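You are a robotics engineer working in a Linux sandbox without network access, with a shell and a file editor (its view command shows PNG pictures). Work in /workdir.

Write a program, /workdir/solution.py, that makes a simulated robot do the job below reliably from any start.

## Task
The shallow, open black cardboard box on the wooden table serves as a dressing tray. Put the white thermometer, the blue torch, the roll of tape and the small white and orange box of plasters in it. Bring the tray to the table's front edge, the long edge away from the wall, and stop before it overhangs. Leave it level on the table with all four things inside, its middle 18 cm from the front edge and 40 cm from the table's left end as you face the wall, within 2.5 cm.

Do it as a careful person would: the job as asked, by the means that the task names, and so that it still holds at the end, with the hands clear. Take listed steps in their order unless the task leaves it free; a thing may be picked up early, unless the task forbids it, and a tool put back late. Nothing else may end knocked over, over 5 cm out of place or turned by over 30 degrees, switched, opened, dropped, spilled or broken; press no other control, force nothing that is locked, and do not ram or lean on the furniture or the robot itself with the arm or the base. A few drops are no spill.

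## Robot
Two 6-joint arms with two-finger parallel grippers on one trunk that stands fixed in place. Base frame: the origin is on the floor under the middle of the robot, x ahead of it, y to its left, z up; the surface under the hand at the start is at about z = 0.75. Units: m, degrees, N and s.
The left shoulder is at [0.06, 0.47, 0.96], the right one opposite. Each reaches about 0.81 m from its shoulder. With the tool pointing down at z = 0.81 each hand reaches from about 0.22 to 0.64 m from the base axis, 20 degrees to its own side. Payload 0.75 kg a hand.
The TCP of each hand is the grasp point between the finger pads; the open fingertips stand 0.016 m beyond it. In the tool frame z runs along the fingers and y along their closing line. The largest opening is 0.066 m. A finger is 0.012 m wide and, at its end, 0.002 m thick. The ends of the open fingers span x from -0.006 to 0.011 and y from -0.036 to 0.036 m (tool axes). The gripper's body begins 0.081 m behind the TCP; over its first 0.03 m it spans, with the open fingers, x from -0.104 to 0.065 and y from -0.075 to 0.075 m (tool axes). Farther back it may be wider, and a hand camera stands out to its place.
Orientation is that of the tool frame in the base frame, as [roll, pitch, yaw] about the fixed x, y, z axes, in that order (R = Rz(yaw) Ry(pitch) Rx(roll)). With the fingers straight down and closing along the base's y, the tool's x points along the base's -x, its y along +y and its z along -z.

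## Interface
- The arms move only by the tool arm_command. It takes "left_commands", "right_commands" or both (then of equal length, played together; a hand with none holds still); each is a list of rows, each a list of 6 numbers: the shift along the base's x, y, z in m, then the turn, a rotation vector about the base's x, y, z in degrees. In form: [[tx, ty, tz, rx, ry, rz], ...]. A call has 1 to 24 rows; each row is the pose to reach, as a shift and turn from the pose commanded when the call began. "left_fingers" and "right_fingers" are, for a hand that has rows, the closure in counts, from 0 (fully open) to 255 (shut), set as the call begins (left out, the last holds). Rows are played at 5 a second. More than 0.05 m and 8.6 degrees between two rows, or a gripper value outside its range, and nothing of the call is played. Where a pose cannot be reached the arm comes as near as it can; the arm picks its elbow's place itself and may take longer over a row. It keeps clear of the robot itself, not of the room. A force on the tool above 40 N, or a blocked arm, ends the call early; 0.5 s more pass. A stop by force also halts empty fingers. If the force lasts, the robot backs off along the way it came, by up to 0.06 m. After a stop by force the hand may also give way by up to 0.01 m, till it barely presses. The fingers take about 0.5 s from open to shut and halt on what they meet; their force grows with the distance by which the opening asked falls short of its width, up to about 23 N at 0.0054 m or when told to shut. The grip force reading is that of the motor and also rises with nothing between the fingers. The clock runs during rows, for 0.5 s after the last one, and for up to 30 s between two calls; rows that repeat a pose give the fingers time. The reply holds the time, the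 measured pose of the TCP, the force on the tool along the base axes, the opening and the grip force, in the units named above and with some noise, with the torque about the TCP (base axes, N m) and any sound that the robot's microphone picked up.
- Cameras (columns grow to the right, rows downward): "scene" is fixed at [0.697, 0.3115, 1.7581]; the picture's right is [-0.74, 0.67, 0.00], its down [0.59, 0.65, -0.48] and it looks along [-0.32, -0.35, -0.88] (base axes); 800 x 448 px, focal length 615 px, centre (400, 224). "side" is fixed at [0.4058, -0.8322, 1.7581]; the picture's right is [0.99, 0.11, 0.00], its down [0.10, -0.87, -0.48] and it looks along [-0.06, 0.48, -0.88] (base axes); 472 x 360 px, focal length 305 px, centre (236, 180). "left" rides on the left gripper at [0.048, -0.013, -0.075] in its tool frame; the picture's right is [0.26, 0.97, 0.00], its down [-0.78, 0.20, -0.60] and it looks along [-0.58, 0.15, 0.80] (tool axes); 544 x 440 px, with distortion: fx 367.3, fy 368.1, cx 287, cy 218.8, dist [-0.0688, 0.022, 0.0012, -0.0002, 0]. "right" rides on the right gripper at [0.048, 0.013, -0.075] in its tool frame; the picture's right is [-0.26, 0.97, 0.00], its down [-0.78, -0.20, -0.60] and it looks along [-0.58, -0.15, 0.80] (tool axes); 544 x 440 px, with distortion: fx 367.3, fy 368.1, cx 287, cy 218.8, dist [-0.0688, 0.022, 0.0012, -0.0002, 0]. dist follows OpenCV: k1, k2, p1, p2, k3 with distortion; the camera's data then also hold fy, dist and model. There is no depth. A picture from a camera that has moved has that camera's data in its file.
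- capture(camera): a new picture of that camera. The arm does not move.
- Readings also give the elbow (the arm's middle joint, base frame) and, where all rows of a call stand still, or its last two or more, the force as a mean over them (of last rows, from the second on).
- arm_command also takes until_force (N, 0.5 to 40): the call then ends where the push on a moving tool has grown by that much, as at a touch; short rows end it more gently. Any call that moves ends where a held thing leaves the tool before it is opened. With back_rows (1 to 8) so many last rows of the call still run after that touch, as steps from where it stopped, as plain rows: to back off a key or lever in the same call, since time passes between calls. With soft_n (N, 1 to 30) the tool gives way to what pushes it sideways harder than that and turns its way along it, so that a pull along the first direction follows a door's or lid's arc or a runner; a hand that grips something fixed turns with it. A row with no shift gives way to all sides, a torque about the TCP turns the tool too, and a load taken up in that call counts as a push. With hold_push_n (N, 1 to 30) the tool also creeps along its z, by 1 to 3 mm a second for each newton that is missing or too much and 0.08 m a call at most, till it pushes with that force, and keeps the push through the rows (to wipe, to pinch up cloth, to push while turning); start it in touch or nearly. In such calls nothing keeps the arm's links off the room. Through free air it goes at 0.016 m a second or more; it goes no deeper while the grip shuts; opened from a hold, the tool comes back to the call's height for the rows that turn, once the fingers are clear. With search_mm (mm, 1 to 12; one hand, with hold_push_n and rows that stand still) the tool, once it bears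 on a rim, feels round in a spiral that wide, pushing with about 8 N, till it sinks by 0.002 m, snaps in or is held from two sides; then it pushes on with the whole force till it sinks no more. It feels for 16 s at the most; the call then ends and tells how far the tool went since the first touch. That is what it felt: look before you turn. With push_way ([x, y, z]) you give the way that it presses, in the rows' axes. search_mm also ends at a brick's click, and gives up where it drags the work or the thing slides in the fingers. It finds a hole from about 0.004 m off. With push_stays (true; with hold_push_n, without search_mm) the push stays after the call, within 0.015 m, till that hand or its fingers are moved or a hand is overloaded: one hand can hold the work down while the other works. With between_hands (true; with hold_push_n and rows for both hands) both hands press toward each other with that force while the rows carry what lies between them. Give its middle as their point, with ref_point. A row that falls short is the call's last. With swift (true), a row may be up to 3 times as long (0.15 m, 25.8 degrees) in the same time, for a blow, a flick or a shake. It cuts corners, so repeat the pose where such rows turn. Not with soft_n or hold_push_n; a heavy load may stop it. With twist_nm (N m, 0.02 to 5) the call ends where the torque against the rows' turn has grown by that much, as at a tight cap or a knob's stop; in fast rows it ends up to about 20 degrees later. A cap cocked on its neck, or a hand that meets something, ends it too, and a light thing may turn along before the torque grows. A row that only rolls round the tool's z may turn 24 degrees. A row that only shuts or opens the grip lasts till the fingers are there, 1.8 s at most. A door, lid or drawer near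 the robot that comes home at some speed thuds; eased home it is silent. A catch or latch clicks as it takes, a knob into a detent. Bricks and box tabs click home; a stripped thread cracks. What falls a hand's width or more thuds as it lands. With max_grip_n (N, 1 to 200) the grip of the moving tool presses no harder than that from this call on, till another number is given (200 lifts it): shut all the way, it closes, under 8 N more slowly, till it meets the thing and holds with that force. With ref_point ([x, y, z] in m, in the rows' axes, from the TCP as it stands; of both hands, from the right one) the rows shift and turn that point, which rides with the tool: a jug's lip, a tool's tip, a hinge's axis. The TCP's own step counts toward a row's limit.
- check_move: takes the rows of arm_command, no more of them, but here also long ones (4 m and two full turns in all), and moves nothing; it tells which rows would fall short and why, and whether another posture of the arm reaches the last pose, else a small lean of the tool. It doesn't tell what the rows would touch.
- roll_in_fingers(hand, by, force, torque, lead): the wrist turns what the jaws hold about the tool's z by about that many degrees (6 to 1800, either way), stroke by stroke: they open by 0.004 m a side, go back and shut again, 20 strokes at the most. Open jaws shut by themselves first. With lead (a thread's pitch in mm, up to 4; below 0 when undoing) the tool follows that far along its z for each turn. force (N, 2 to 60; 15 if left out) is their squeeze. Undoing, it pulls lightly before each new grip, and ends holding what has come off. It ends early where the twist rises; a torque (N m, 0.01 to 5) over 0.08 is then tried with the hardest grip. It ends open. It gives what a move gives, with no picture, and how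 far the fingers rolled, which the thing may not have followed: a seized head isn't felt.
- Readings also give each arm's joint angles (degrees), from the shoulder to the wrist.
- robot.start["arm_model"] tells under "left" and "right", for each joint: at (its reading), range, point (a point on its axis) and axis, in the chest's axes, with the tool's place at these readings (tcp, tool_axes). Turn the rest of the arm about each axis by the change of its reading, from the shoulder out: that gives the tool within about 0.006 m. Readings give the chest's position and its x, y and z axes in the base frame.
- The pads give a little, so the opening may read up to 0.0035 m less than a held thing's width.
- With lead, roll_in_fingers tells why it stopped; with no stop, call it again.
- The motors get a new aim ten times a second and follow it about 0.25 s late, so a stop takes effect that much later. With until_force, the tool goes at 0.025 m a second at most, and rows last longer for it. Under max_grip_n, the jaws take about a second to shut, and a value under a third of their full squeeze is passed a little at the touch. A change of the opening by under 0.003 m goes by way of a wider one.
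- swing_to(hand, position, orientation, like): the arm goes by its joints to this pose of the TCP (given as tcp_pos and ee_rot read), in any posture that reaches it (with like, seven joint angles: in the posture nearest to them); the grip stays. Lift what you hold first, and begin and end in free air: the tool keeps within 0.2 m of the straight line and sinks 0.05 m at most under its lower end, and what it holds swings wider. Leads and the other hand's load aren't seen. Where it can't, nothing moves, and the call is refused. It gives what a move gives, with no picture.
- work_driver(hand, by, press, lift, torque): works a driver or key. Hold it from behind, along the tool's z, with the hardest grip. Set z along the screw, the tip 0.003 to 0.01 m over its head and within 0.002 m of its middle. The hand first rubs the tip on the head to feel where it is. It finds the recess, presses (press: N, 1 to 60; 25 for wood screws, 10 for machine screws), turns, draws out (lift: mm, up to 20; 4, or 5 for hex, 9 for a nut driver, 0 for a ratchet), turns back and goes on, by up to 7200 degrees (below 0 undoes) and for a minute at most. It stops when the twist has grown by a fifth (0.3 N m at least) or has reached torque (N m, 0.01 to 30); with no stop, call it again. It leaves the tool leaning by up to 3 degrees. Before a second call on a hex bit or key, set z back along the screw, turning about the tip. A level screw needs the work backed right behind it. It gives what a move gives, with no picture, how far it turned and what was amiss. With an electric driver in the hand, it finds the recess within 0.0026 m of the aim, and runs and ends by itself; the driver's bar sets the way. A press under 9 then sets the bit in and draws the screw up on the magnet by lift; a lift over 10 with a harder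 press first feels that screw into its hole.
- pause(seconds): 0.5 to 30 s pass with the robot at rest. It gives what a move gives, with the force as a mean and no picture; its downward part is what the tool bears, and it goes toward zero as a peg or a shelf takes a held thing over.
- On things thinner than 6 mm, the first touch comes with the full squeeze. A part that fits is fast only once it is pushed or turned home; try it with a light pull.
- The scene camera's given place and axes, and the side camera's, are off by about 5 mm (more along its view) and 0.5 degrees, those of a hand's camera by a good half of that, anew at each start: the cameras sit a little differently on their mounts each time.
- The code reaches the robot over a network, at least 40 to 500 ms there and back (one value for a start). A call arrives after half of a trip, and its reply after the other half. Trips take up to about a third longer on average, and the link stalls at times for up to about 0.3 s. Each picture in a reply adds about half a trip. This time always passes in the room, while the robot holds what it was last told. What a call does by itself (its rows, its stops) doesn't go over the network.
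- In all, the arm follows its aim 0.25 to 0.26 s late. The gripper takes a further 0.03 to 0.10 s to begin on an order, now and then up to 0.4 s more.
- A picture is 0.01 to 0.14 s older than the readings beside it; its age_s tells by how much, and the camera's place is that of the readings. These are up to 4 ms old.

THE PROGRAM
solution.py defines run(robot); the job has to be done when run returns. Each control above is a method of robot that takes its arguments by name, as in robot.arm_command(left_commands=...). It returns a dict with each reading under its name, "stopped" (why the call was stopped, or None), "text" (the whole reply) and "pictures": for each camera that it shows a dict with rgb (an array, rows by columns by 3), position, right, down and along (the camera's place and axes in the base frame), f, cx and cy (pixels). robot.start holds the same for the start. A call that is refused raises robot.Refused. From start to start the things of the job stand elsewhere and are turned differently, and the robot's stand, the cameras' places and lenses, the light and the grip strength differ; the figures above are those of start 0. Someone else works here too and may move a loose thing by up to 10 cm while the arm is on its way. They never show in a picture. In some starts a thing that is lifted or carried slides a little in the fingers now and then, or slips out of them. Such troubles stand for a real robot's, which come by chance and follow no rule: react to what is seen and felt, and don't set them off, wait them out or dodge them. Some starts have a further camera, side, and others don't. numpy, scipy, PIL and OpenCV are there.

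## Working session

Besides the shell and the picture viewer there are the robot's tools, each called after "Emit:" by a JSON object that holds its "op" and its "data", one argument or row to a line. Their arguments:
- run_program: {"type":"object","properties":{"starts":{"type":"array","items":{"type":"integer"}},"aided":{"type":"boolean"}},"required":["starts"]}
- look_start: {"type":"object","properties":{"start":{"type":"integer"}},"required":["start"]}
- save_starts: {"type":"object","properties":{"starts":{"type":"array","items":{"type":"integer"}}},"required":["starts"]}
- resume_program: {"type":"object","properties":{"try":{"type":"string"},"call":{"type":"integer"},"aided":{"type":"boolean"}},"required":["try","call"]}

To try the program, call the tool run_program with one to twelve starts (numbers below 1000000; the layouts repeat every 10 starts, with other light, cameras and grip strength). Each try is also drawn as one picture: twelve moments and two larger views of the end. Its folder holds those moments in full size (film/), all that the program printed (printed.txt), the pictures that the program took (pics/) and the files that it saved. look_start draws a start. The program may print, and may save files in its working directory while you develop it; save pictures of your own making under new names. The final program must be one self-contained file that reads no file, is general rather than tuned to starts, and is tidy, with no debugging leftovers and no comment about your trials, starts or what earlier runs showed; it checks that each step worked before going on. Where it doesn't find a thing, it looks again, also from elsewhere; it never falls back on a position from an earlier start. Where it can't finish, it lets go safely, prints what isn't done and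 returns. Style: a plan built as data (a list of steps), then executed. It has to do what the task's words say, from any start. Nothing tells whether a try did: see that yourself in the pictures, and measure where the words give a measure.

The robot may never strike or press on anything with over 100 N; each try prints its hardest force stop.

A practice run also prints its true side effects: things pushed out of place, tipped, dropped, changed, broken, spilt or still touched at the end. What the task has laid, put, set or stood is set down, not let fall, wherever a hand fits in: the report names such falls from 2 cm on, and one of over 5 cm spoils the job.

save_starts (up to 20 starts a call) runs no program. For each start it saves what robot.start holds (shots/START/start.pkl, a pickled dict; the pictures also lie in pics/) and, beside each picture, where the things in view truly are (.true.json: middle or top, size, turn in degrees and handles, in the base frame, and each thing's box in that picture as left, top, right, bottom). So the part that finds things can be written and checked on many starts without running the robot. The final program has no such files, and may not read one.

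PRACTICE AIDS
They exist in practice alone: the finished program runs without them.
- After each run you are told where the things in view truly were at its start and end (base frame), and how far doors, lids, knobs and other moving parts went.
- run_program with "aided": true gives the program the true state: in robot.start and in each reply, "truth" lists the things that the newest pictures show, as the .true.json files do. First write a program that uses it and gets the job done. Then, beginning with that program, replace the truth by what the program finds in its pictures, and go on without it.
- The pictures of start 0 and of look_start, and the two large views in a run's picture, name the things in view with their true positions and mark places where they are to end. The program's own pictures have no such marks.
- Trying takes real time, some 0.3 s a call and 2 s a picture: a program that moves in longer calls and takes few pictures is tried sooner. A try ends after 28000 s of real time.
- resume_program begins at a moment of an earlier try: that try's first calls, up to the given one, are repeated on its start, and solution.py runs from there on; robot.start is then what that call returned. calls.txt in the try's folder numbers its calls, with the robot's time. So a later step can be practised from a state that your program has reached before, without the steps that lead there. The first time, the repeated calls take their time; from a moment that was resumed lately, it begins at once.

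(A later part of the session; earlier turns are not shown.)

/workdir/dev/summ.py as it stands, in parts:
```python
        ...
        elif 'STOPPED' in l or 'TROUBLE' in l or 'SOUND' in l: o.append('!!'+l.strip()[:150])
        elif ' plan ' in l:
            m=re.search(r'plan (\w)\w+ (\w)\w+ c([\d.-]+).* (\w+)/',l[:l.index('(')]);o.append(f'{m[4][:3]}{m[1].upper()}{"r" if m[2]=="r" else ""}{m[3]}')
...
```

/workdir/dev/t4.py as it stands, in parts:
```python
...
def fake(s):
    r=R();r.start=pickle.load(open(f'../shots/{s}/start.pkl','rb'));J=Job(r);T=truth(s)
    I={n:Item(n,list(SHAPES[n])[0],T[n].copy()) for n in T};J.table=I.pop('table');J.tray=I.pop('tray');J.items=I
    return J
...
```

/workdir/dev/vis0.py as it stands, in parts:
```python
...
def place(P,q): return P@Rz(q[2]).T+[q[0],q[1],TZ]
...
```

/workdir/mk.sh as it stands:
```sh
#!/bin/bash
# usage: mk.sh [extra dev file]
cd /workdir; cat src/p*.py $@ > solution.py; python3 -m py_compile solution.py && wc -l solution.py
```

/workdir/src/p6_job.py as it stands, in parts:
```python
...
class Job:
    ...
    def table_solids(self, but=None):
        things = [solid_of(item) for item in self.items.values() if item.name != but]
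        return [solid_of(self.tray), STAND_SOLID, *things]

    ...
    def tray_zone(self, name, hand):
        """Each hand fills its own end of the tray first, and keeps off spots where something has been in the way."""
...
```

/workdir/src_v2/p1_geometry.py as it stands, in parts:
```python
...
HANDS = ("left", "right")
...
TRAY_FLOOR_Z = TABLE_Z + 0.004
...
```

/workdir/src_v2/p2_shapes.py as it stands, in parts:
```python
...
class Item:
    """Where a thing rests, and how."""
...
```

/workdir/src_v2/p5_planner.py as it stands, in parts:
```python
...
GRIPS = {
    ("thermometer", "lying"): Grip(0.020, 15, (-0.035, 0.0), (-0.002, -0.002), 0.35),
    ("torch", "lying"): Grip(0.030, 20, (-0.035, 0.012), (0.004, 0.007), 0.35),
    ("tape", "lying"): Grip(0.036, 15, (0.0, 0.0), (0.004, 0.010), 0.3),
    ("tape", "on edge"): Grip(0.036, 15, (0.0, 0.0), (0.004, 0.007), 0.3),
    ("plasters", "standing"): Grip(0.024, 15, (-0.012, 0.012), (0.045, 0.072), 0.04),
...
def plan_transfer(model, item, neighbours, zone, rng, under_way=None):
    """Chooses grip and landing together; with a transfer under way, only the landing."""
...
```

Emit:
{"op": "run_program", "data": {
  "starts": [100,101,102,103,104,105,106,107,108,109]
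}}

```text
start 100: the program ran to its end; ended at 377 s after 267 calls; force stops 0; side effects: none; picture: runs/014_start100/film.png
truly, at the start (base frame, m): digital thermometer middle [0.371, -0.186, 0.755], turned 177.0 degrees; shoe box top [0.523, -0.001, 0.754], turned -90.0 degrees; pocket torch middle [0.283, 0.115, 0.767], turned -118.0 degrees; plaster tape roll middle [0.387, -0.095, 0.762], turned -109.0 degrees; box of fabric plasters middle [0.291, -0.017, 0.802], turned 36.0 degrees; black shoe box middle [0.523, -0.001, 0.792], turned -90.0 degrees; table front strip top [0.372, -0.2, 0.75], turned -90.0 degrees; torch switch middle [0.282, 0.113, 0.784], slid to 0.0 (shut 0.0, open 0.008); thermometer button middle [0.425, -0.188, 0.762], slid to -0.0 (shut 0.0, open 0.001)
truly, at the end (base frame, m): digital thermometer middle [0.421, -0.054, 0.759], turned -125.0 degrees; shoe box top [0.424, 0.005, 0.754], turned -90.0 degrees; pocket torch middle [0.416, 0.06, 0.771], turned -90.0 degrees; plaster tape roll middle [0.466, -0.05, 0.766], turned -88.0 degrees; box of fabric plasters middle [0.467, 0.085, 0.806], turned 107.0 degrees; black shoe box middle [0.424, 0.005, 0.792], turned -90.0 degrees; table front strip top [0.372, -0.2, 0.75], turned -90.0 degrees; torch switch middle [0.399, 0.057, 0.77], slid to -0.0 (shut 0.0, open 0.008); long wrapped bandage middle [0.566, -0.216, 0.762]
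truly, parts that move: torch switch slides from 0 (shut) to 8 (open) mm: 0 at the start, 0 to 0 on the way, -0 at the end; thermometer button slides from 0 (shut) to 1 (open) mm: -0 at the start, -0 to -0 on the way, -0 at the end; clear case lid turns from 0 (shut) to 95 (open) degrees: -0 at the start, -0 to -0 on the way, -0 at the end; red latch turns from 0 (shut) to 70 (open) degrees: 0 at the start, 0 to 0 on the way, 0 at the end; first-aid box lid turns from 0 (shut) to 90 (open) degrees: -0 at the start, -0 to -0 on the way, -0 at the end; red carry handle turns from 0 (shut) to 90 (open) degrees: -0 at the start, -0 to -0 on the way, -0 at the end
Done: all four things are in the tray, and the tray is at its place.

start 101: the program ran to its end; ended at 449 s after 335 calls; force stops 0; side effects: none; picture: runs/014_start101/film.png
truly, at the start (base frame, m): digital thermometer middle [0.3, -0.264, 0.755], turned -127.0 degrees; shoe box top [0.474, 0.073, 0.754], turned -90.0 degrees; pocket torch middle [0.404, 0.301, 0.767], turned 135.0 degrees; plaster tape roll middle [0.258, -0.093, 0.762], turned -3.0 degrees; box of fabric plasters middle [0.342, 0.07, 0.802], turned 46.0 degrees; black shoe box middle [0.474, 0.073, 0.792], turned -90.0 degrees; table front strip top [0.272, -0.15, 0.75], turned -90.0 degrees; thermometer button middle [0.333, -0.221, 0.762], slid to -0.0 (shut 0.0, open 0.001); long wrapped bandage middle [0.466, -0.166, 0.762]; torch switch middle [0.402, 0.303, 0.784], slid to 0.0 (shut 0.0, open 0.008); torn foil wrapper middle [0.562, -0.219, 0.753]; paper scrap middle [0.528, -0.283, 0.754]; torn paper sleeve middle [0.591, -0.186, 0.754]; red latch middle [0.66, -0.013, 0.848], turned to 0.0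 degrees (shut 0.0, open 70.0); clear case lid middle [0.51, -0.398, 0.778], turned to -0.0 degrees (shut 0.0, open 95.0); alcohol swab sachet middle [0.525, -0.375, 0.756]
truly, at the end (base frame, m): digital thermometer middle [0.326, 0.097, 0.759], turned -90.0 degrees; shoe box top [0.332, 0.053, 0.754], turned -89.0 degrees; pocket torch middle [0.332, -0.008, 0.771], turned 146.0 degrees; plaster tape roll middle [0.362, 0.114, 0.766], turned 113.0 degrees; box of fabric plasters middle [0.299, 0.137, 0.806], turned -89.0 degrees; black shoe box middle [0.332, 0.053, 0.792], turned -89.0 degrees; table front strip top [0.272, -0.15, 0.75], turned -90.0 degrees; long wrapped bandage middle [0.466, -0.166, 0.762]; clear case lid middle [0.51, -0.398, 0.778], turned to -0.0 degrees (shut 0.0, open 95.0); torch switch middle [0.33, -0.007, 0.788], slid to -0.0 (shut 0.0, open 0.008); alcohol swab sachet middle [0.496, -0.423, 0.756]; paper scrap middle [0.528, -0.283, 0.754]; clear plastic case middle [0.509, -0.398, 0.761], turned -118.0 degrees; iodine swab sachet middle [0.52, -0.381, 0.758]; alcohol swab sachet middle [0.525, -0.375, 0.756]
truly, parts that move: thermometer button slides from 0 (shut) to 1 (open) mm: -0 at the start, -0 to -0 on the way, -0 at the end; torch switch slides from 0 (shut) to 8 (open) mm: 0 at the start, 0 to 0 on the way, -0 at the end; red latch turns from 0 (shut) to 70 (open) degrees: 0 at the start, 0 to 0 on the way, 0 at the end; clear case lid turns from 0 (shut) to 95 (open) degrees: -0 at the start, -0 to -0 on the way, -0 at the end; first-aid box lid turns from 0 (shut) to 90 (open) degrees: -0 at the start, -0 to -0 on the way, -0 at the end; red carry handle turns from 0 (shut) to 90 (open) degrees: -0 at the start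, -0 to -0 on the way, -0 at the end
Done: all four things are in the tray, and the tray is at its place.

start 102: the program ran to its end; ended at 440 s after 264 calls; force stops 0; side effects: none; picture: runs/014_start102/film.png
truly, at the start (base frame, m): digital thermometer middle [0.325, -0.171, 0.755], turned 47.0 degrees; shoe box top [0.568, -0.042, 0.754], turned -90.0 degrees; pocket torch middle [0.337, 0.243, 0.767], turned -111.0 degrees; plaster tape roll middle [0.453, -0.098, 0.762], turned -149.0 degrees; box of fabric plasters middle [0.282, -0.061, 0.802], turned -92.0 degrees; black shoe box middle [0.568, -0.042, 0.792], turned -90.0 degrees; table front strip top [0.372, -0.25, 0.75], turned -90.0 degrees; torch switch middle [0.336, 0.241, 0.784], slid to 0.0 (shut 0.0, open 0.008); long wrapped bandage middle [0.566, -0.266, 0.762]; torn foil wrapper middle [0.662, -0.319, 0.753]; paper scrap middle [0.628, -0.383, 0.754]; red latch middle [0.76, -0.113, 0.848], turned to 0.0 degrees (shut 0.0, open 70.0); torn paper sleeve middle [0.691, -0.286, 0.754]; long gauze roll middle [0.718, 0.09, 0.763]
truly, at the end (base frame, m): digital thermometer middle [0.422, -0.113, 0.759], turned 1.0 degrees; shoe box top [0.424, -0.045, 0.754], turned -90.0 degrees; pocket torch middle [0.443, 0.001, 0.771], turned 131.0 degrees; plaster tape roll middle [0.413, -0.079, 0.766], turned -144.0 degrees; box of fabric plasters middle [0.396, -0.048, 0.806], turned -176.0 degrees; black shoe box middle [0.424, -0.045, 0.792], turned -90.0 degrees; table front strip top [0.372, -0.25, 0.75], turned -90.0 degrees; long wrapped bandage middle [0.566, -0.266, 0.762]; torch switch middle [0.442, 0.003, 0.788], slid to 0.0 (shut 0.0, open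 0.008)
truly, parts that move: torch switch slides from 0 (shut) to 8 (open) mm: 0 at the start, 0 to 0 on the way, 0 at the end; red latch turns from 0 (shut) to 70 (open) degrees: 0 at the start, 0 to 0 on the way, 0 at the end; thermometer button slides from 0 (shut) to 1 (open) mm: -0 at the start, -0 to -0 on the way, -0 at the end; clear case lid turns from 0 (shut) to 95 (open) degrees: -0 at the start, -0 to -0 on the way, -0 at the end; first-aid box lid turns from 0 (shut) to 90 (open) degrees: -0 at the start, -0 to -0 on the way, -0 at the end; red carry handle turns from 0 (shut) to 90 (open) degrees: -0 at the start, -0 to -0 on the way, -0 at the end
Done: all four things are in the tray, and the tray is at its place.

start 103: the program ran to its end; ended at 348 s after 263 calls; force stops 0; side effects: none; picture: runs/014_start103/film.png
truly, at the start (base frame, m): digital thermometer middle [0.363, -0.321, 0.755], turned 71.0 degrees; shoe box top [0.518, -0.009, 0.754], turned -90.0 degrees; pocket torch middle [0.365, 0.244, 0.767], turned -86.0 degrees; plaster tape roll middle [0.399, -0.089, 0.762], turned 48.0 degrees; box of fabric plasters middle [0.268, 0.045, 0.802], turned -29.0 degrees; black shoe box middle [0.518, -0.009, 0.792], turned -90.0 degrees; table front strip top [0.322, -0.25, 0.75], turned -90.0 degrees; torch switch middle [0.365, 0.241, 0.784], slid to 0.0 (shut 0.0, open 0.008); thermometer button middle [0.345, -0.371, 0.762], slid to -0.0 (shut 0.0, open 0.001); long wrapped bandage middle [0.516, -0.266, 0.762]
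truly, at the end (base frame, m): digital thermometer middle [0.362, -0.094, 0.759], turned 89.0 degrees; shoe box top [0.37, -0.048, 0.754], turned -91.0 degrees; pocket torch middle [0.383, -0.001, 0.771], turned 127.0 degrees; plaster tape roll middle [0.408, -0.103, 0.766], turned 45.0 degrees; box of fabric plasters middle [0.403, 0.035, 0.806], turned -53.0 degrees; black shoe box middle [0.37, -0.048, 0.792], turned -91.0 degrees; table front strip top [0.322, -0.25, 0.75], turned -90.0 degrees; long wrapped bandage middle [0.516, -0.266, 0.762]; torch switch middle [0.382, 0.001, 0.788], slid to -0.0 (shut 0.0, open 0.008)
truly, parts that move: torch switch slides from 0 (shut) to 8 (open) mm: 0 at the start, 0 to 0 on the way, -0 at the end; thermometer button slides from 0 (shut) to 1 (open) mm: -0 at the start, -0 to -0 on the way, -0 at the end; red latch turns from 0 (shut) to 70 (open) degrees: 0 at the start, 0 to 0 on the way, 0 at the end; clear case lid turns from 0 (shut) to 95 (open) degrees: -0 at the start, -0 to -0 on the way, -0 at the end; first-aid box lid turns from 0 (shut) to 90 (open) degrees: -0 at the start, -0 to -0 on the way, -0 at the end; red carry handle turns from 0 (shut) to 90 (open) degrees: -0 at the start, -0 to -0 on the way, -0 at the end
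Done: all four things are in the tray, and the tray is at its place.

start 104: the program ran to its end; ended at 343 s after 254 calls; force stops 0; side effects: none; picture: runs/014_start104/film.png
truly, at the start (base frame, m): digital thermometer middle [0.365, -0.127, 0.755], turned -11.0 degrees; shoe box top [0.52, 0.006, 0.754], turned -90.0 degrees; pocket torch middle [0.478, 0.215, 0.767], turned 59.0 degrees; plaster tape roll middle [0.484, -0.325, 0.762], turned 111.0 degrees; box of fabric plasters middle [0.289, -0.033, 0.802], turned -163.0 degrees; black shoe box middle [0.52, 0.006, 0.792], turned -90.0 degrees; table front strip top [0.372, -0.25, 0.75], turned -90.0 degrees; torch switch middle [0.479, 0.217, 0.784], slid to 0.0 (shut 0.0, open 0.008); long wrapped bandage middle [0.566, -0.266, 0.762]; long gauze roll middle [0.718, 0.09, 0.763]; paper scrap middle [0.628, -0.383, 0.754]; torn foil wrapper middle [0.662, -0.319, 0.753]; short gauze roll middle [0.752, 0.042, 0.764]
truly, at the end (base frame, m): digital thermometer middle [0.424, -0.106, 0.759], turned -128.0 degrees; shoe box top [0.425, -0.047, 0.754], turned -91.0 degrees; pocket torch middle [0.423, 0.002, 0.771], turned 90.0 degrees; plaster tape roll middle [0.467, -0.112, 0.766], turned -159.0 degrees; box of fabric plasters middle [0.394, -0.101, 0.806], turned -127.0 degrees; black shoe box middle [0.425, -0.047, 0.792], turned -91.0 degrees; table front strip top [0.372, -0.25, 0.75], turned -90.0 degrees; long wrapped bandage middle [0.566, -0.266, 0.762]; thermometer button middle [0.457, -0.063, 0.766], slid to -0.0 (shut 0.0, open 0.001); torch switch middle [0.424, 0.005, 0.788], slid to -0.0 (shut 0.0, open 0.008)
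truly, parts that move: torch switch slides from 0 (shut) to 8 (open) mm: 0 at the start, 0 to 0 on the way, -0 at the end; thermometer button slides from 0 (shut) to 1 (open) mm: -0 at the start, -0 to -0 on the way, -0 at the end; clear case lid turns from 0 (shut) to 95 (open) degrees: -0 at the start, -0 to -0 on the way, -0 at the end; red latch turns from 0 (shut) to 70 (open) degrees: 0 at the start, 0 to 0 on the way, 0 at the end; first-aid box lid turns from 0 (shut) to 90 (open) degrees: -0 at the start, -0 to -0 on the way, -0 at the end; red carry handle turns from 0 (shut) to 90 (open) degrees: -0 at the start, -0 to -0 on the way, -0 at the end
Done: all four things are in the tray, and the tray is at its place.

start 105: the program ran to its end; ended at 494 s after 385 calls; force stops 0; side effects: none; picture: runs/014_start105/film.png
truly, at the start (base frame, m): digital thermometer middle [0.279, -0.281, 0.755], turned 131.0 degrees; shoe box top [0.489, 0.065, 0.754], turned -90.0 degrees; pocket torch middle [0.32, 0.071, 0.767], turned 17.0 degrees; plaster tape roll middle [0.388, -0.193, 0.762], turned 130.0 degrees; box of fabric plasters middle [0.406, -0.116, 0.802], turned -94.0 degrees; black shoe box middle [0.489, 0.065, 0.792], turned -90.0 degrees; table front strip top [0.322, -0.25, 0.75], turned -90.0 degrees; torch switch middle [0.322, 0.071, 0.784], slid to 0.0 (shut 0.0, open 0.008); thermometer button middle [0.315, -0.321, 0.762], slid to -0.0 (shut 0.0, open 0.001); long wrapped bandage middle [0.516, -0.266, 0.762]; red latch middle [0.71, -0.113, 0.848], turned to 0.0 degrees (shut 0.0, open 70.0); torn foil wrapper middle [0.612, -0.319, 0.753]; long gauze roll middle [0.668, 0.09, 0.763]; paper scrap middle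 [0.578, -0.383, 0.754]; torn paper sleeve middle [0.641, -0.286, 0.754]
truly, at the end (base frame, m): digital thermometer middle [0.362, -0.095, 0.759], turned 88.0 degrees; shoe box top [0.37, -0.046, 0.754], turned -90.0 degrees; pocket torch middle [0.372, -0.017, 0.771], turned 0.0 degrees; plaster tape roll middle [0.379, 0.022, 0.766], turned 100.0 degrees; box of fabric plasters middle [0.4, -0.113, 0.806], turned -111.0 degrees; black shoe box middle [0.37, -0.046, 0.792], turned -90.0 degrees; table front strip top [0.322, -0.25, 0.75], turned -90.0 degrees; long wrapped bandage middle [0.516, -0.266, 0.762]; torch switch middle [0.374, -0.018, 0.788], slid to -0.0 (shut 0.0, open 0.008)
truly, parts that move: torch switch slides from 0 (shut) to 8 (open) mm: 0 at the start, 0 to 0 on the way, -0 at the end; thermometer button slides from 0 (shut) to 1 (open) mm: -0 at the start, -0 to -0 on the way, -0 at the end; red latch turns from 0 (shut) to 70 (open) degrees: 0 at the start, 0 to 0 on the way, 0 at the end; clear case lid turns from 0 (shut) to 95 (open) degrees: -0 at the start, -0 to -0 on the way, -0 at the end; first-aid box lid turns from 0 (shut) to 90 (open) degrees: -0 at the start, -0 to -0 on the way, -0 at the end; red carry handle turns from 0 (shut) to 90 (open) degrees: -0 at the start, -0 to -0 on the way, -0 at the end
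put the torch in the tray: a move was stopped (stopped in row 10 (left hand): the held thing left the tool; the commanded pose is now the measured one)
put the torch in the tray: a move was stopped (stopped in row 10 (left hand): the held thing left the tool; the commanded pose is now the measured one)
Done: all four things are in the tray, and the tray is at its place.

start 106: the program ran to its end; ended at 414 s after 309 calls; force stops 0; side effects: none; picture: runs/014_start106/film.png
truly, at the start (base frame, m): digital thermometer middle [0.275, -0.286, 0.755], turned -74.0 degrees; shoe box top [0.532, 0.069, 0.754], turned -90.0 degrees; pocket torch middle [0.397, 0.334, 0.767], turned -49.0 degrees; plaster tape roll middle [0.342, -0.053, 0.762], turned -61.0 degrees; box of fabric plasters middle [0.39, 0.101, 0.802], turned -37.0 degrees; black shoe box middle [0.532, 0.069, 0.792], turned -90.0 degrees; table front strip top [0.322, -0.15, 0.75], turned -90.0 degrees; long wrapped bandage middle [0.516, -0.166, 0.762]; torch switch middle [0.399, 0.332, 0.784], slid to 0.0 (shut 0.0, open 0.008); torn foil wrapper middle [0.612, -0.219, 0.753]; paper scrap middle [0.578, -0.283, 0.754]; torn paper sleeve middle [0.641, -0.186, 0.754]; red latch middle [0.71, -0.013, 0.848], turned to 0.0 degrees (shut 0.0, open 70.0); clear case lid middle [0.56, -0.398, 0.778], turned to -0.0 degrees (shut 0.0, open 95.0)
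truly, at the end (base frame, m): digital thermometer middle [0.362, 0.101, 0.759], turned -88.0 degrees; shoe box top [0.374, 0.053, 0.754], turned -90.0 degrees; pocket torch middle [0.402, 0.073, 0.771], turned -86.0 degrees; plaster tape roll middle [0.331, 0.104, 0.766], turned 146.0 degrees; box of fabric plasters middle [0.364, 0.007, 0.806], turned -30.0 degrees; black shoe box middle [0.374, 0.053, 0.792], turned -90.0 degrees; table front strip top [0.322, -0.15, 0.75], turned -90.0 degrees; torch switch middle [0.403, 0.071, 0.788], slid to -0.0 (shut 0.0, open 0.008); long wrapped bandage middle [0.516, -0.166, 0.762]; clear case lid middle [0.56, -0.398, 0.778], turned to -0.0 degrees (shut 0.0, open 95.0); alcohol swab sachet middle [0.546, -0.423, 0.756]
truly, parts that move: torch switch slides from 0 (shut) to 8 (open) mm: 0 at the start, 0 to 0 on the way, -0 at the end; red latch turns from 0 (shut) to 70 (open) degrees: 0 at the start, 0 to 0 on the way, 0 at the end; clear case lid turns from 0 (shut) to 95 (open) degrees: -0 at the start, -0 to -0 on the way, -0 at the end; thermometer button slides from 0 (shut) to 1 (open) mm: -0 at the start, -0 to -0 on the way, -0 at the end; first-aid box lid turns from 0 (shut) to 90 (open) degrees: -0 at the start, -0 to -0 on the way, -0 at the end; red carry handle turns from 0 (shut) to 90 (open) degrees: -0 at the start, -0 to -0 on the way, -0 at the end
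Done: all four things are in the tray, and the tray is at its place.

start 107: the program ran to its end; ended at 570 s after 389 calls; force stops 0; side effects: none; picture: runs/014_start107/film.png
truly, at the start (base frame, m): digital thermometer middle [0.345, -0.143, 0.755], turned 177.0 degrees; shoe box top [0.516, 0.09, 0.754], turned -90.0 degrees; pocket torch middle [0.296, 0.142, 0.767], turned -17.0 degrees; plaster tape roll middle [0.442, -0.259, 0.762], turned 144.0 degrees; box of fabric plasters middle [0.313, 0.026, 0.802], turned 34.0 degrees; black shoe box middle [0.516, 0.09, 0.792], turned -90.0 degrees; table front strip top [0.322, -0.25, 0.75], turned -90.0 degrees; thermometer button middle [0.398, -0.146, 0.762], slid to -0.0 (shut 0.0, open 0.001); torch switch middle [0.298, 0.142, 0.784], slid to 0.0 (shut 0.0, open 0.008); long wrapped bandage middle [0.516, -0.266, 0.762]; red latch middle [0.71, -0.113, 0.848], turned to 0.0 degrees (shut 0.0, open 70.0); torn foil wrapper middle [0.612, -0.319, 0.753]; torn paper sleeve middle [0.641, -0.286, 0.754]
truly, at the end (base frame, m): digital thermometer middle [0.376, -0.01, 0.759], turned -81.0 degrees; shoe box top [0.372, -0.045, 0.754], turned -89.0 degrees; pocket torch middle [0.379, -0.101, 0.771], turned 0.0 degrees; plaster tape roll middle [0.413, 0.002, 0.766], turned -80.0 degrees; box of fabric plasters middle [0.344, 0.003, 0.806], turned 98.0 degrees; black shoe box middle [0.372, -0.045, 0.792], turned -89.0 degrees; table front strip top [0.322, -0.25, 0.75], turned -90.0 degrees; torch switch middle [0.381, -0.102, 0.788], slid to -0.0 (shut 0.0, open 0.008); long wrapped bandage middle [0.516, -0.266, 0.762]
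truly, parts that move: thermometer button slides from 0 (shut) to 1 (open) mm: -0 at the start, -0 to -0 on the way, -0 at the end; torch switch slides from 0 (shut) to 8 (open) mm: 0 at the start, 0 to 0 on the way, -0 at the end; red latch turns from 0 (shut) to 70 (open) degrees: 0 at the start, 0 to 0 on the way, 0 at the end; clear case lid turns from 0 (shut) to 95 (open) degrees: -0 at the start, -0 to -0 on the way, -0 at the end; first-aid box lid turns from 0 (shut) to 90 (open) degrees: -0 at the start, -0 to -0 on the way, -0 at the end; red carry handle turns from 0 (shut) to 90 (open) degrees: -0 at the start, -0 to -0 on the way, -0 at the end
put the thermometer in the tray: a move was stopped (stopped in row 9 (left hand): the held thing left the tool; the commanded pose is now the measured one)
Done: all four things are in the tray, and the tray is at its place.

start 108: the program ran to its end; ended at 524 s after 353 calls; force stops 0; side effects: none; picture: runs/014_start108/film.png
truly, at the start (base frame, m): digital thermometer middle [0.287, -0.335, 0.755], turned 85.0 degrees; shoe box top [0.485, 0.09, 0.754], turned -90.0 degrees; pocket torch middle [0.273, 0.341, 0.767], turned 128.0 degrees; plaster tape roll middle [0.375, -0.293, 0.762], turned -126.0 degrees; box of fabric plasters middle [0.35, -0.124, 0.802], turned 87.0 degrees; black shoe box middle [0.485, 0.09, 0.792], turned -90.0 degrees; table front strip top [0.272, -0.2, 0.75], turned -90.0 degrees; long wrapped bandage middle [0.466, -0.216, 0.762]; torn foil wrapper middle [0.562, -0.269, 0.753]; torn paper sleeve middle [0.591, -0.236, 0.754]; paper scrap middle [0.528, -0.333, 0.754]; red latch middle [0.66, -0.063, 0.848], turned to 0.0 degrees (shut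 0.0, open 70.0); torch switch middle [0.271, 0.343, 0.784], slid to 0.0 (shut 0.0, open 0.008); clear case lid middle [0.509, -0.448, 0.778], turned to -0.0 degrees (shut 0.0, open 95.0); iodine swab sachet middle [0.52, -0.431, 0.758]; short wrapped bandage middle [0.621, -0.355, 0.763]
truly, at the end (base frame, m): digital thermometer middle [0.325, 0.077, 0.759], turned 135.0 degrees; shoe box top [0.329, 0.004, 0.754], turned -90.0 degrees; pocket torch middle [0.326, -0.024, 0.771], turned -90.0 degrees; plaster tape roll middle [0.289, 0.053, 0.766], turned 133.0 degrees; box of fabric plasters middle [0.369, -0.07, 0.806], turned 70.0 degrees; black shoe box middle [0.329, 0.004, 0.792], turned -90.0 degrees; table front strip top [0.272, -0.2, 0.75], turned -90.0 degrees; long wrapped bandage middle [0.466, -0.216, 0.762]; torch switch middle [0.326, -0.027, 0.788], slid to 0.0 (shut 0.0, open 0.008); clear case lid middle [0.509, -0.448, 0.778], turned to -0.0 degrees (shut 0.0, open 95.0); paper scrap middle [0.528, -0.333, 0.754]; thermometer button middle [0.363, 0.039, 0.766], slid to -0.0 (shut 0.0, open 0.001); iodine swab sachet middle [0.52, -0.431, 0.758]; clear plastic case middle [0.509, -0.448, 0.761], turned -118.0 degrees; alcohol swab sachet middle [0.525, -0.425, 0.756]; alcohol swab sachet middle [0.496, -0.473, 0.756]
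truly, parts that move: red latch turns from 0 (shut) to 70 (open) degrees: 0 at the start, 0 to 0 on the way, 0 at the end; torch switch slides from 0 (shut) to 8 (open) mm: 0 at the start, 0 to 0 on the way, 0 at the end; clear case lid turns from 0 (shut) to 95 (open) degrees: -0 at the start, -0 to -0 on the way, -0 at the end; thermometer button slides from 0 (shut) to 1 (open) mm: -0 at the start, -0 to -0 on the way, -0 at the end; carton flap turns from 0 (shut) to 88 (open) degrees: -0 at the start, -0 to -0 on the way, -0 at the end; first-aid box lid turns from 0 (shut) to 90 (open) degrees: -0 at the start, -0 to -0 on the way, -0 at the end; red carry handle turns from 0 (shut) to 90 (open) degrees: -0 at the start, -0 to -0 on the way, -0 at the end
Done: all four things are in the tray, and the tray is at its place.

start 109: the program ran to its end; ended at 360 s after 204 calls; force stops 0; side effects: none; picture: runs/014_start109/film.png
truly, at the start (base frame, m): digital thermometer middle [0.227, -0.346, 0.755], turned -114.0 degrees; shoe box top [0.501, -0.013, 0.754], turned -90.0 degrees; pocket torch middle [0.3, 0.24, 0.767], turned 38.0 degrees; plaster tape roll middle [0.43, -0.351, 0.762], turned -177.0 degrees; box of fabric plasters middle [0.211, -0.023, 0.802], turned 88.0 degrees; black shoe box middle [0.501, -0.013, 0.792], turned -90.0 degrees; table front strip top [0.322, -0.3, 0.75], turned -90.0 degrees; torch switch middle [0.302, 0.242, 0.784], slid to 0.0 (shut 0.0, open 0.008); long wrapped bandage middle [0.516, -0.316, 0.762]; long gauze roll middle [0.668, 0.04, 0.763]
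truly, at the end (base frame, m): digital thermometer middle [0.497, -0.051, 0.759], turned 80.0 degrees; shoe box top [0.498, -0.027, 0.754], turned -91.0 degrees; pocket torch middle [0.5, 0.038, 0.771], turned 0.0 degrees; plaster tape roll middle [0.535, -0.051, 0.766], turned 68.0 degrees; box of fabric plasters middle [0.211, -0.023, 0.802], turned 88.0 degrees; black shoe box middle [0.498, -0.027, 0.792], turned -91.0 degrees; table front strip top [0.322, -0.3, 0.75], turned -90.0 degrees; torch switch middle [0.503, 0.039, 0.788], slid to -0.0 (shut 0.0, open 0.008); long wrapped bandage middle [0.516, -0.316, 0.762]
truly, parts that move: torch switch slides from 0 (shut) to 8 (open) mm: 0 at the start, 0 to 0 on the way, -0 at the end; red latch turns from 0 (shut) to 70 (open) degrees: 0 at the start, 0 to 0 on the way, 0 at the end; thermometer button slides from 0 (shut) to 1 (open) mm: -0 at the start, -0 to -0 on the way, -0 at the end; clear case lid turns from 0 (shut) to 95 (open) degrees: -0 at the start, -0 to -0 on the way, -0 at the end; first-aid box lid turns from 0 (shut) to 90 (open) degrees: -0 at the start, -0 to -0 on the way, -0 at the end; red carry handle turns from 0 (shut) to 90 (open) degrees: -0 at the start, -0 to -0 on the way, -0 at the end
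put the torch in the tray: a move was stopped (stopped in row 8 (left hand): the held thing left the tool; the commanded pose is now the measured one)
put the plasters in the tray: there is no safe way to take the plasters to the tray
put the plasters in the tray: there is no safe way to take the plasters to the tray
put the plasters in the tray: there is no safe way to take the plasters to the tray
put the plasters in the tray: there is no safe way to take the plasters to the tray
put the plasters in the tray: there is no safe way to take the plasters to the tray
put the plasters in the tray: there is no safe way to take the plasters to the tray
Not done: put the plasters in the tray; bring the tray to its place; take the hands away
```

View /workdir/runs/014_start109/film.png

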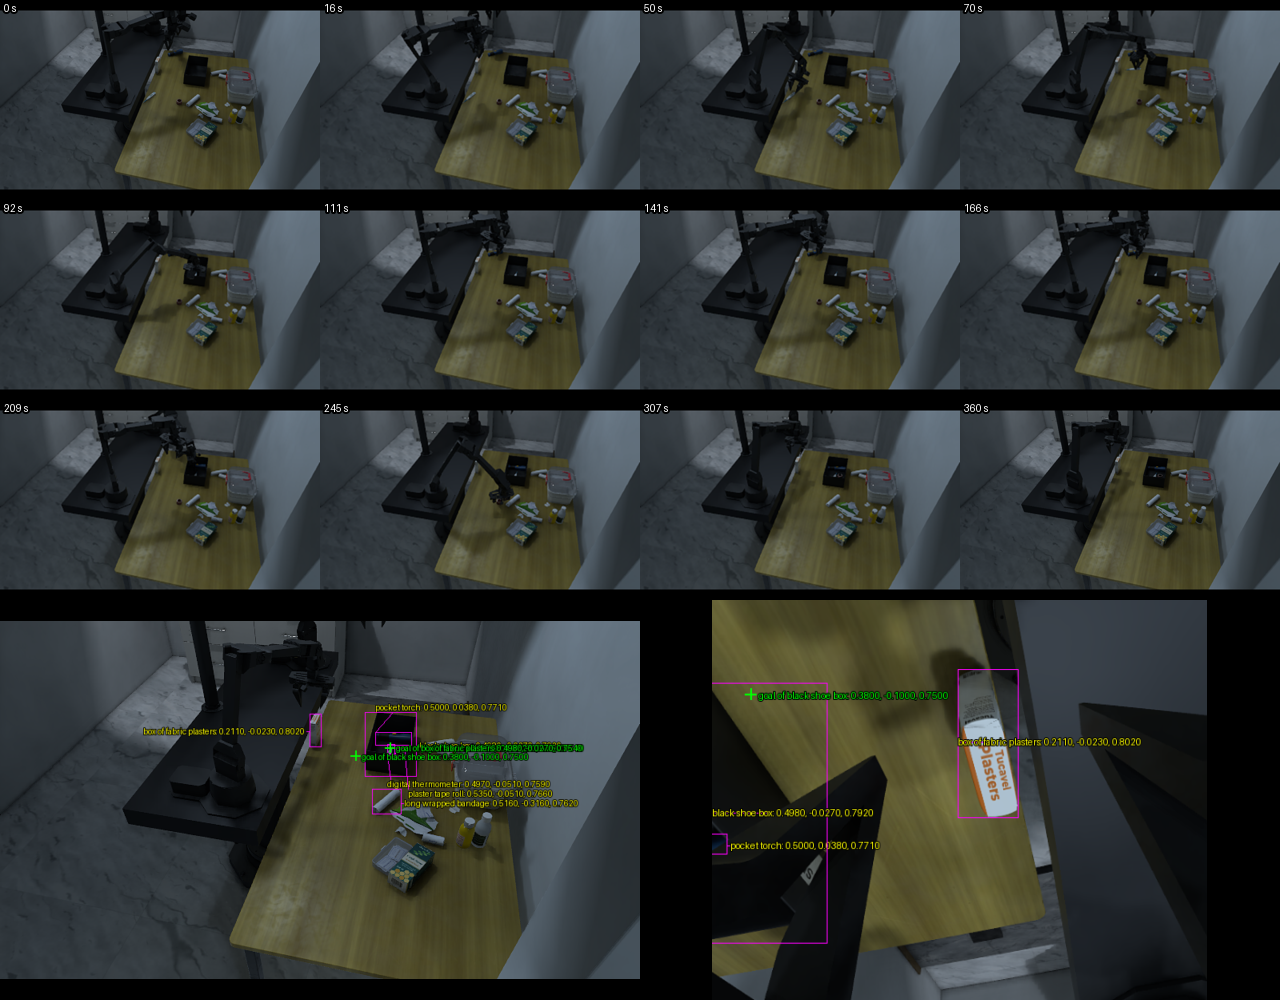

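```bash
cd /workdir; cp solution.py dev/good_014.py; sed -i "s/elif ' plan ' in l:/elif ' plan ' in l and 'FAULT' not in l:/" dev/summ.py; for d in runs/01[0-2]_start?9; do echo $d; grep ' plan ' $d/log.txt | cut -c1-150; done; cat runs/014_start109/calls.txt | tail -20; ./mk.sh dev/dbg.py
```

```text
runs/011_start19
 116.7 #71    plan right tray_zone c2.1 al-35 h-2 pit17/-4 gap10/5 therm/lyin*(495,-54,89) tilt8 lift0
 191.5 #118    plan left tray_zone c1.3 al-4 h8 pit21/0 gap15/6 torch/lyin*(520,32,-67) tilt6 lift7
 257.8 #163    plan right tray_zone c1.2 al0 h13 pit20/-0 gap12/5 tape/lyin*(536,-72,44) tilt5 lift7
 320.3 #206    plan left tray_zone c2.6 al1 h84 pit20/-0 gap5/13 plast/stan*(468,51,114) tilt0 lift1
runs/012_start29
  23.9 #20    plan right tray_zone c1.8 al-34 h-2 pit-21/2 gap9/5 therm/lyin*(496,-48,88) tilt7 lift0
 100.9 #66    plan left tray_zone c1.9 al-1 h7 pit21/-0 gap12/15 torch/lyin*(500,39,1) tilt4 lift10
 121.8 #78    plan left tray_zone c1.6 al-6 h8 pit16/-0 gap14/7 torch/lyin*(501,46,-178) tilt6 lift0
 133.3 #84    plan left tray_zone c1.6 al-13 h8 pit14/0 gap14/7 torch/lyin*(510,43,132) tilt8 lift1
 197.3 #130    plan right tray_zone c0.8 al0 h11 pit19/-0 gap13/6 tape/lyin*(532,-54,-158) tilt3 lift1
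 267.4 #178    plan right tray_zone c3.3 al12 h84 pit-10/-0 gap5/15 plast/stan*(456,-96,-100) tilt0 lift7
185 281.9 s arm_command
186 282.8 s arm_command
187 284.3 s arm_command
188 287.6 s arm_command
189 289.1 s arm_command
190 290.6 s arm_command
191 292.3 s arm_command
192 293.8 s pause
193 294.0 s capture
194 294.3 s capture
195 305.4 s arm_command
196 306.9 s pause
197 307.1 s capture
198 307.5 s capture
199 316.4 s pause
200 324.7 s pause
201 333.8 s pause
202 343.3 s pause
203 352.1 s pause
204 360.2 s pause
1493 solution.py
```

```bash
cd /workdir; cat dev/t5.py; cat dev/slides.py; python3 dev/slides.py 2>&1 | tail -30
```

```text
from t4 import *
def layout(k):
    g=np.random.default_rng(k);J=fake(k%10);front=g.choice([.15,.2,.25,.25]);J.table.place[0]=front+.35
    J.tray.place[:2]=front+g.uniform(.27,.345),g.uniform(-.06,.1)
    J.items={}
    for n,ys in zip(THINGS,((-.36,-.1),(.07,.35),(-.36,-.04),(-.13,.1))):
        while 1:
            it=Item(n,list(SHAPES[n])[0],np.array([front+g.uniform(.025,.25),g.uniform(*ys),g.uniform(-3.14,3.14)]))
            P=it.pose.to_outer(it.shape.edge)*[1,1,0]+[0,0,.751]
            if min(s.distance(P).min() for s in [solid_of(J.tray)]+[solid_of(i) for i in J.items.values()])>.012 and P[:,0].min()>max(.195,front-.01): break
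        J.items[n]=it
    return J
def quiet(J,order):
    todo=list(order);k=0;o=[];fails=0
    while todo and fails<4:
        n=todo.pop(0)
        try:
            t,z=J.choose_transfer(J.items[n]);Z=z(n,t.hand);it=J.items[n]
            fall=(t.landing.to_outer(np.array([[0,0,it.shape.high[2]/2]]))[0,2]-it.shape.high[2]/2-Z.pose.p[2])*1e3
            o.append('%s%s%s%.1f/%.0f/h%.0f'%(n[:2],t.hand[0].upper(),'>' if z==J.relay_zone else ':',t.cost,fall,t.choice[1]*1e3))
            J.items[n]=J.landed(it,t.landing)
            if z==J.relay_zone: todo.insert(0,n)
        except Trouble as e: o.append(n[:2]+'XX');todo.append(n);fails+=1
    return o,todo
if __name__=='__main__':
  for k in range(*map(int,sys.argv[1:])):
    t0=time.time();J=layout(k);o,todo=quiet(J,ORDER)
    c=min(plan_pull(m,J.tray,J.goal-J.tray.pose.p,[solid_of(i) for i in J.items.values()],J.rng)[0] for m in J.arms.models.values())
    print(k,(J.tray.place[:2]*1e3).round(),*o,'pull%.1f'%c,'FAIL' if todo else '','t%.0f'%(time.time()-t0),flush=True)
import sys,re,glob,numpy as np
for d in sorted(sum((glob.glob('/workdir/runs/'+a) for a in sys.argv[1:]),[])):
    o=[]
    for l in open(d+'/log.txt'):
        if '> set_down' in l: n=l.split()[-1][:3]
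        if ' plan ' in l: h=re.search(r' h(\S+)',l)[1]
        if 'fingers' in l and ' 0 ->' in l: N=l.split()[-1]
        if 'held expected' in l and 'true' in l:
            e=np.array(re.search(r'\[(.*?)\]',l)[1].split(),float);T=re.search(r'true\((.*?),t(\d+)',l);tr=np.array(T[1].split(',')[:3],float)
            o.append(f"{n} h{h} {float(N):.0f}N "+('?' if 'old' in l else f"{tr[2]-e[2]:+.0f}/{T[2]}°"))
    print(d.split('start')[-1],' | '.join(o))
```

```bash
cd /workdir; python3 dev/slides.py '01[0-3]_*' | cut -c1-220; cat dev/t4.py | head -40; nproc
```

```text
18 the h-2 15N +3/2° | the h-2 15N +1/3° | tap h7 16N +3/0° | tap h8 16N +1/4° | pla h71 10N +1/3° | tor h9 17N -4/17°
10 the h-2 16N +0/6° | tor h8 19N -1/7° | tap h11 12N -1/12° | pla h83 9N -0/1°
11 the h-2 14N -2/4° | the h-2 14N -1/1° | tor h7 18N -2/3° | tap h12 14N +1/5° | pla h74 9N +1/2°
12 the h-2 13N +0/8° | tor h8 19N -2/9° | tap h12 15N +0/8° | pla h81 9N +2/3°
13 the h-2 13N +2/4° | tor h8 20N -4/2° | tap h12 16N +0/3° | pla h73 8N +2/3°
14 the h-2 15N -0/9° | tor h8 18N -2/6° | tap h13 15N +3/15° | pla h84 9N -1/1°
15 the h-2 13N -0/9° | tor h9 19N -3/3° | tap h11 13N -0/6° | pla h84 9N -0/3°
16 the h-2 13N -1/3° | the h-2 13N +1/4° | tor h9 19N -2/10° | tap h8 13N +0/6° | pla h77 9N +1/4°
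17 the h-2 16N +2/4° | the h-2 12N -1/4° | tor h7 19N -2/10° | tap h10 12N +2/3° | tap h7 13N +0/2° | pla h81 8N -0/3°
19 the h-2 14N +2/10° | tor h8 19N -2/6° | tap h13 13N +1/6° | pla h84 10N +1/3°
20 the h-2 12N +1/4° | tor h8 16N -2/7° | tap h13 13N +1/9° | pla h82 9N +0/3°
21 the h-2 16N -0/3° | the h-2 12N +2/1° | tor h8 18N -5/13° | tap h8 16N +2/2° | pla h70 10N +2/2°
22 the h-2 14N +2/9° | tor h9 19N -2/19° | tap h13 15N +1/16° | pla h82 9N -6/6°
23 the h-2 12N +2/4° | tor h8 18N -4/6° | tap h11 12N -0/5° | pla h84 8N +2/3°
24 the h-2 12N -0/7° | tor h8 18N -2/8° | tap h10 13N +3/10° | pla h82 9N -16/13°
25 the h-2 13N -10/17° | tor h7 19N -2/4° | tap h7 13N -1/3° | tap h12 13N -1/3° | pla h84 10N -21/5°
26 the h-2 13N -1/2° | the h-2 13N -3/2° | tor h9 20N -2/14° | tap h10 12N +0/8° | pla h69 9N -3/1°
27 the h-2 16N +2/3° | the h-2 13N -1/3° | tor h9 18N -2/9° | tap h13 13N +2/7° | tap h13 13N -0/6° | pla h84 10N +0/2°
28 the h-2 13N +3/1° | the h-2 16N +2/5° | tor h9 18N -3/1° | tap h7 12N +2/0° | tap h11 16N +1/7° | pla h80 9N -0/3°
29 the h-2 13N -3/12° | tor h8 18N -2/7° | tap h11 13N +1/3° | pla h84 9N -3/5°
30 the h-2 14N +1/2° | tor h8 18N -1/10° | tap h7 14N +0/10° | pla h81 9N -1/4°
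31 the h-2 13N +0/2° | the h-2 16N +1/2° | tor h7 20N -2/3° | tap h9 12N +2/2° | pla h84 9N +1/3°
from lib import *
class R: pass
import os
ORDER=[THINGS[int(c)] for c in os.environ.get('O','0123')]
def fake(s):
    r=R();r.start=pickle.load(open(f'../shots/{s}/start.pkl','rb'));J=Job(r);T=truth(s)
    I={n:Item(n,list(SHAPES[n])[0],T[n].copy()) for n in T};J.table=I.pop('table');J.tray=I.pop('tray');J.items=I
    return J
def desc(J,it,t,z):
    c=t.choice;fall=(t.landing.to_outer(np.array([[0,0,it.shape.high[2]/2]]))[0,2]-it.shape.high[2]/2-z.pose.p[2])*1e3
    pts=(t.landing@t.hold).to_outer(gripper_at(t.hand,t.openings[1]));w=z.solids[0]
    g=(it.pose@t.hold).to_outer(gripper_at(t.hand,t.openings[0]))
    m=J.arms.models[t.hand];sp=[m.span(p.shifted(OVER_RIM*UP))*1e3 for p in(it.pose@t.hold,t.landing@t.hold)]
    return 'span%.0f/%.0f '%tuple(sp)+'%-5s %s c%.1f al%3.0f pit%3.0f/%3.0f gap%2.0f/%2.0f pick%3.0f| at(%3.0f,%4.0f) yaw%4.0f tilt%2.0f fall%2.0f wall%2.0f/%2.0f'%(it.name[:5],t.hand[0],t.cost,c[0]*1e3,c[3]*57,c[4]*57,c[5]*1e3,c[6]*1e3,1e3*min(s.distance(g).min() for s in J.table_solids(it.name)),*(1e3*(t.landing.p[:2]-J.tray.place[:2])),np.degrees(landed(it,t.landing,0).place[2]),57*np.hypot(*c[10:12]),fall,1e3*w.distance(pts).min(),1e3*w.distance(t.landing.to_outer(it.shape.corners)).min())
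def trial(J,order):
    todo=list(order);k=0
    while todo and k<10:
        n=todo.pop(0);k+=1
        try:
            t,z=J.choose_transfer(J.items[n]);Z=z(n,t.hand)
            print('  ',desc(J,J.items[n],t,Z),'RELAY' if z==J.relay_zone else '')
            J.items[n]=landed(J.items[n],t.landing,Z.pose.p[2])
            if z==J.relay_zone: todo.insert(0,n)
        except Trouble as e: print('  ',e);todo.append(n)
    c,h,p,w=min((plan_pull(m,J.tray,J.goal-J.tray.pose.p,[solid_of(i) for i in J.items.values()],J.rng) for m in J.arms.models.values()),key=lambda p:p[0])
    print('   pull %s c%.1f'%(h,c),(p.p-J.tray.pose.p)*1e3,w*1e3,(J.goal-J.tray.pose.p)*1e3,np.degrees(heading_and_lean(p)[1]))
if __name__=='__main__':
  for s in map(int,sys.argv[1:]):
    t0=time.time();J=fake(s);print(s);trial(J,ORDER);print('   t %.0f'%(time.time()-t0))
2Traceback (most recent call last):
  File "/workdir/dev/slides.py", line 6, in <module>
    if ' plan ' in l: h=re.search(r' h(\S+)',l)[1]
                        ~~~~~~~~~~~~~~~~~~~~~~~^^^
TypeError: 'NoneType' object is not subscriptable
```

```bash
cd /workdir/dev; cat lib.py | head -30; cat > t6.py <<'E'
from t4 import *
for hi in (.072,.078,.086):
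    GRIPS['plasters','standing'].height=(.045,hi)
    for x in (.207,.211,.215):
        J=fake(9);J.tray.place[:2]=.498,-.027
        J.items['thermometer']=Item('thermometer','lying',np.array([.497,-.051,1.4]),TRAY_FLOOR_Z)
        J.items['torch']=Item('torch','lying',np.array([.5,.038,0]),TRAY_FLOOR_Z)
        J.items['tape']=Item('tape','lying',np.array([.535,-.051,0]),TRAY_FLOOR_Z)
        it=J.items['plasters'];it.place[0]=x
        o=[]
        for h in HANDS:
            t=plan_transfer(J.arms.models[h],it,J.table_solids('plasters'),J.tray_zone('plasters',h),J.rng);o.append('%s c%.1f h%.0f gap%.1f pit%.0f'%(h,t.cost,t.choice[1]*1e3,t.choice[5]*1e3,t.choice[3]*57))
        print(hi,x,*o)
E
python3 t6.py
```

```text
import glob,pickle,json,sys,time
import numpy as np,cv2
cv2.setNumThreads(1)
exec(compile(''.join(open(f).read() for f in sorted(glob.glob('/workdir/src/p*.py'))),'sol','exec'),globals())
np.set_printoptions(precision=1,suppress=True,linewidth=170)
NAMES={'digital thermometer':'thermometer','pocket torch':'torch','plaster tape roll':'tape','box of fabric plasters':'plasters','black shoe box':'tray'}
def truth(s):
    q={}
    for t in json.load(open(f'/workdir/shots/{s%10}/pics/000_scene.true.json'))['things']:
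        if t['name'] in NAMES: q[NAMES[t['name']]]=np.r_[t['centre'][:2],np.radians(t['yaw'])]
        if t['name']=='table front strip': q['table']=np.array([round((t['top'][0]-.1263)/.05)*.05+TABLE_SIZE[0]/2,t['top'][1],0])
    return q
def show(v,items,tray=None):
    im=(255*(np.clip(v.rgb-4,0,255)[:,:,::-1]/255.)**.6).astype(np.uint8).copy()
    for it in items:
        if it is None: continue
        sh=it.shape;eye=it.pose.to_inner(v.camera.p[None])[0];s=sh.edge-eye
        P=it.pose.to_outer(sh.edge[(dot(sh.faces,s).prod(0)<0)|sh.bright_edge])
        for u in v.project(P): cv2.circle(im,tuple(np.round(u).astype(int)),1,(0,0,255),-1)
    return im
def classes(v):
    c=v.colour;im=0
    for k,col in dict(wood=(0,110,110),blue=(255,0,0),pink=(200,0,255),white=(230,230,230),dark=(0,0,0)).items(): im=im+c[k][...,None]*np.array(col)
    return np.clip(im*(0.5+.5*v.clear[...,None]),0,255).astype(np.uint8)
def sheet(ims,cols,sc=1,out='/workdir/m0.png'):
    ims=[cv2.resize(i,None,fx=sc,fy=sc,interpolation=cv2.INTER_AREA) for i in ims]
    while len(ims)%cols: ims.append(ims[0]*0)
    cv2.imwrite(out,np.vstack([np.hstack(ims[i:i+cols]) for i in range(0,len(ims),cols)]))
0.072 0.207 left c8.6 h71 gap5.0 pit34 right c8.6 h71 gap5.0 pit-16
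0.072 0.211 left c6.2 h72 gap5.9 pit26 right c4.8 h71 gap5.0 pit20
0.072 0.215 left c4.7 h72 gap7.7 pit15 right c3.7 h72 gap7.3 pit18
0.078 0.207 left c5.8 h78 gap7.1 pit12 right c5.4 h78 gap6.9 pit14
0.078 0.211 left c5.4 h78 gap10.5 pit12 right c4.8 h78 gap10.0 pit3
0.078 0.215 left c4.4 h78 gap7.3 pit20 right c3.4 h72 gap7.5 pit18
0.086 0.207 left c5.7 h82 gap5.6 pit33 right c5.1 h84 gap5.2 pit-10
0.086 0.211 left c4.3 h83 gap7.4 pit-19 right c3.9 h81 gap7.7 pit17
0.086 0.215 left c3.3 h84 gap9.4 pit-17 right c3.3 h82 gap10.6 pit17
```

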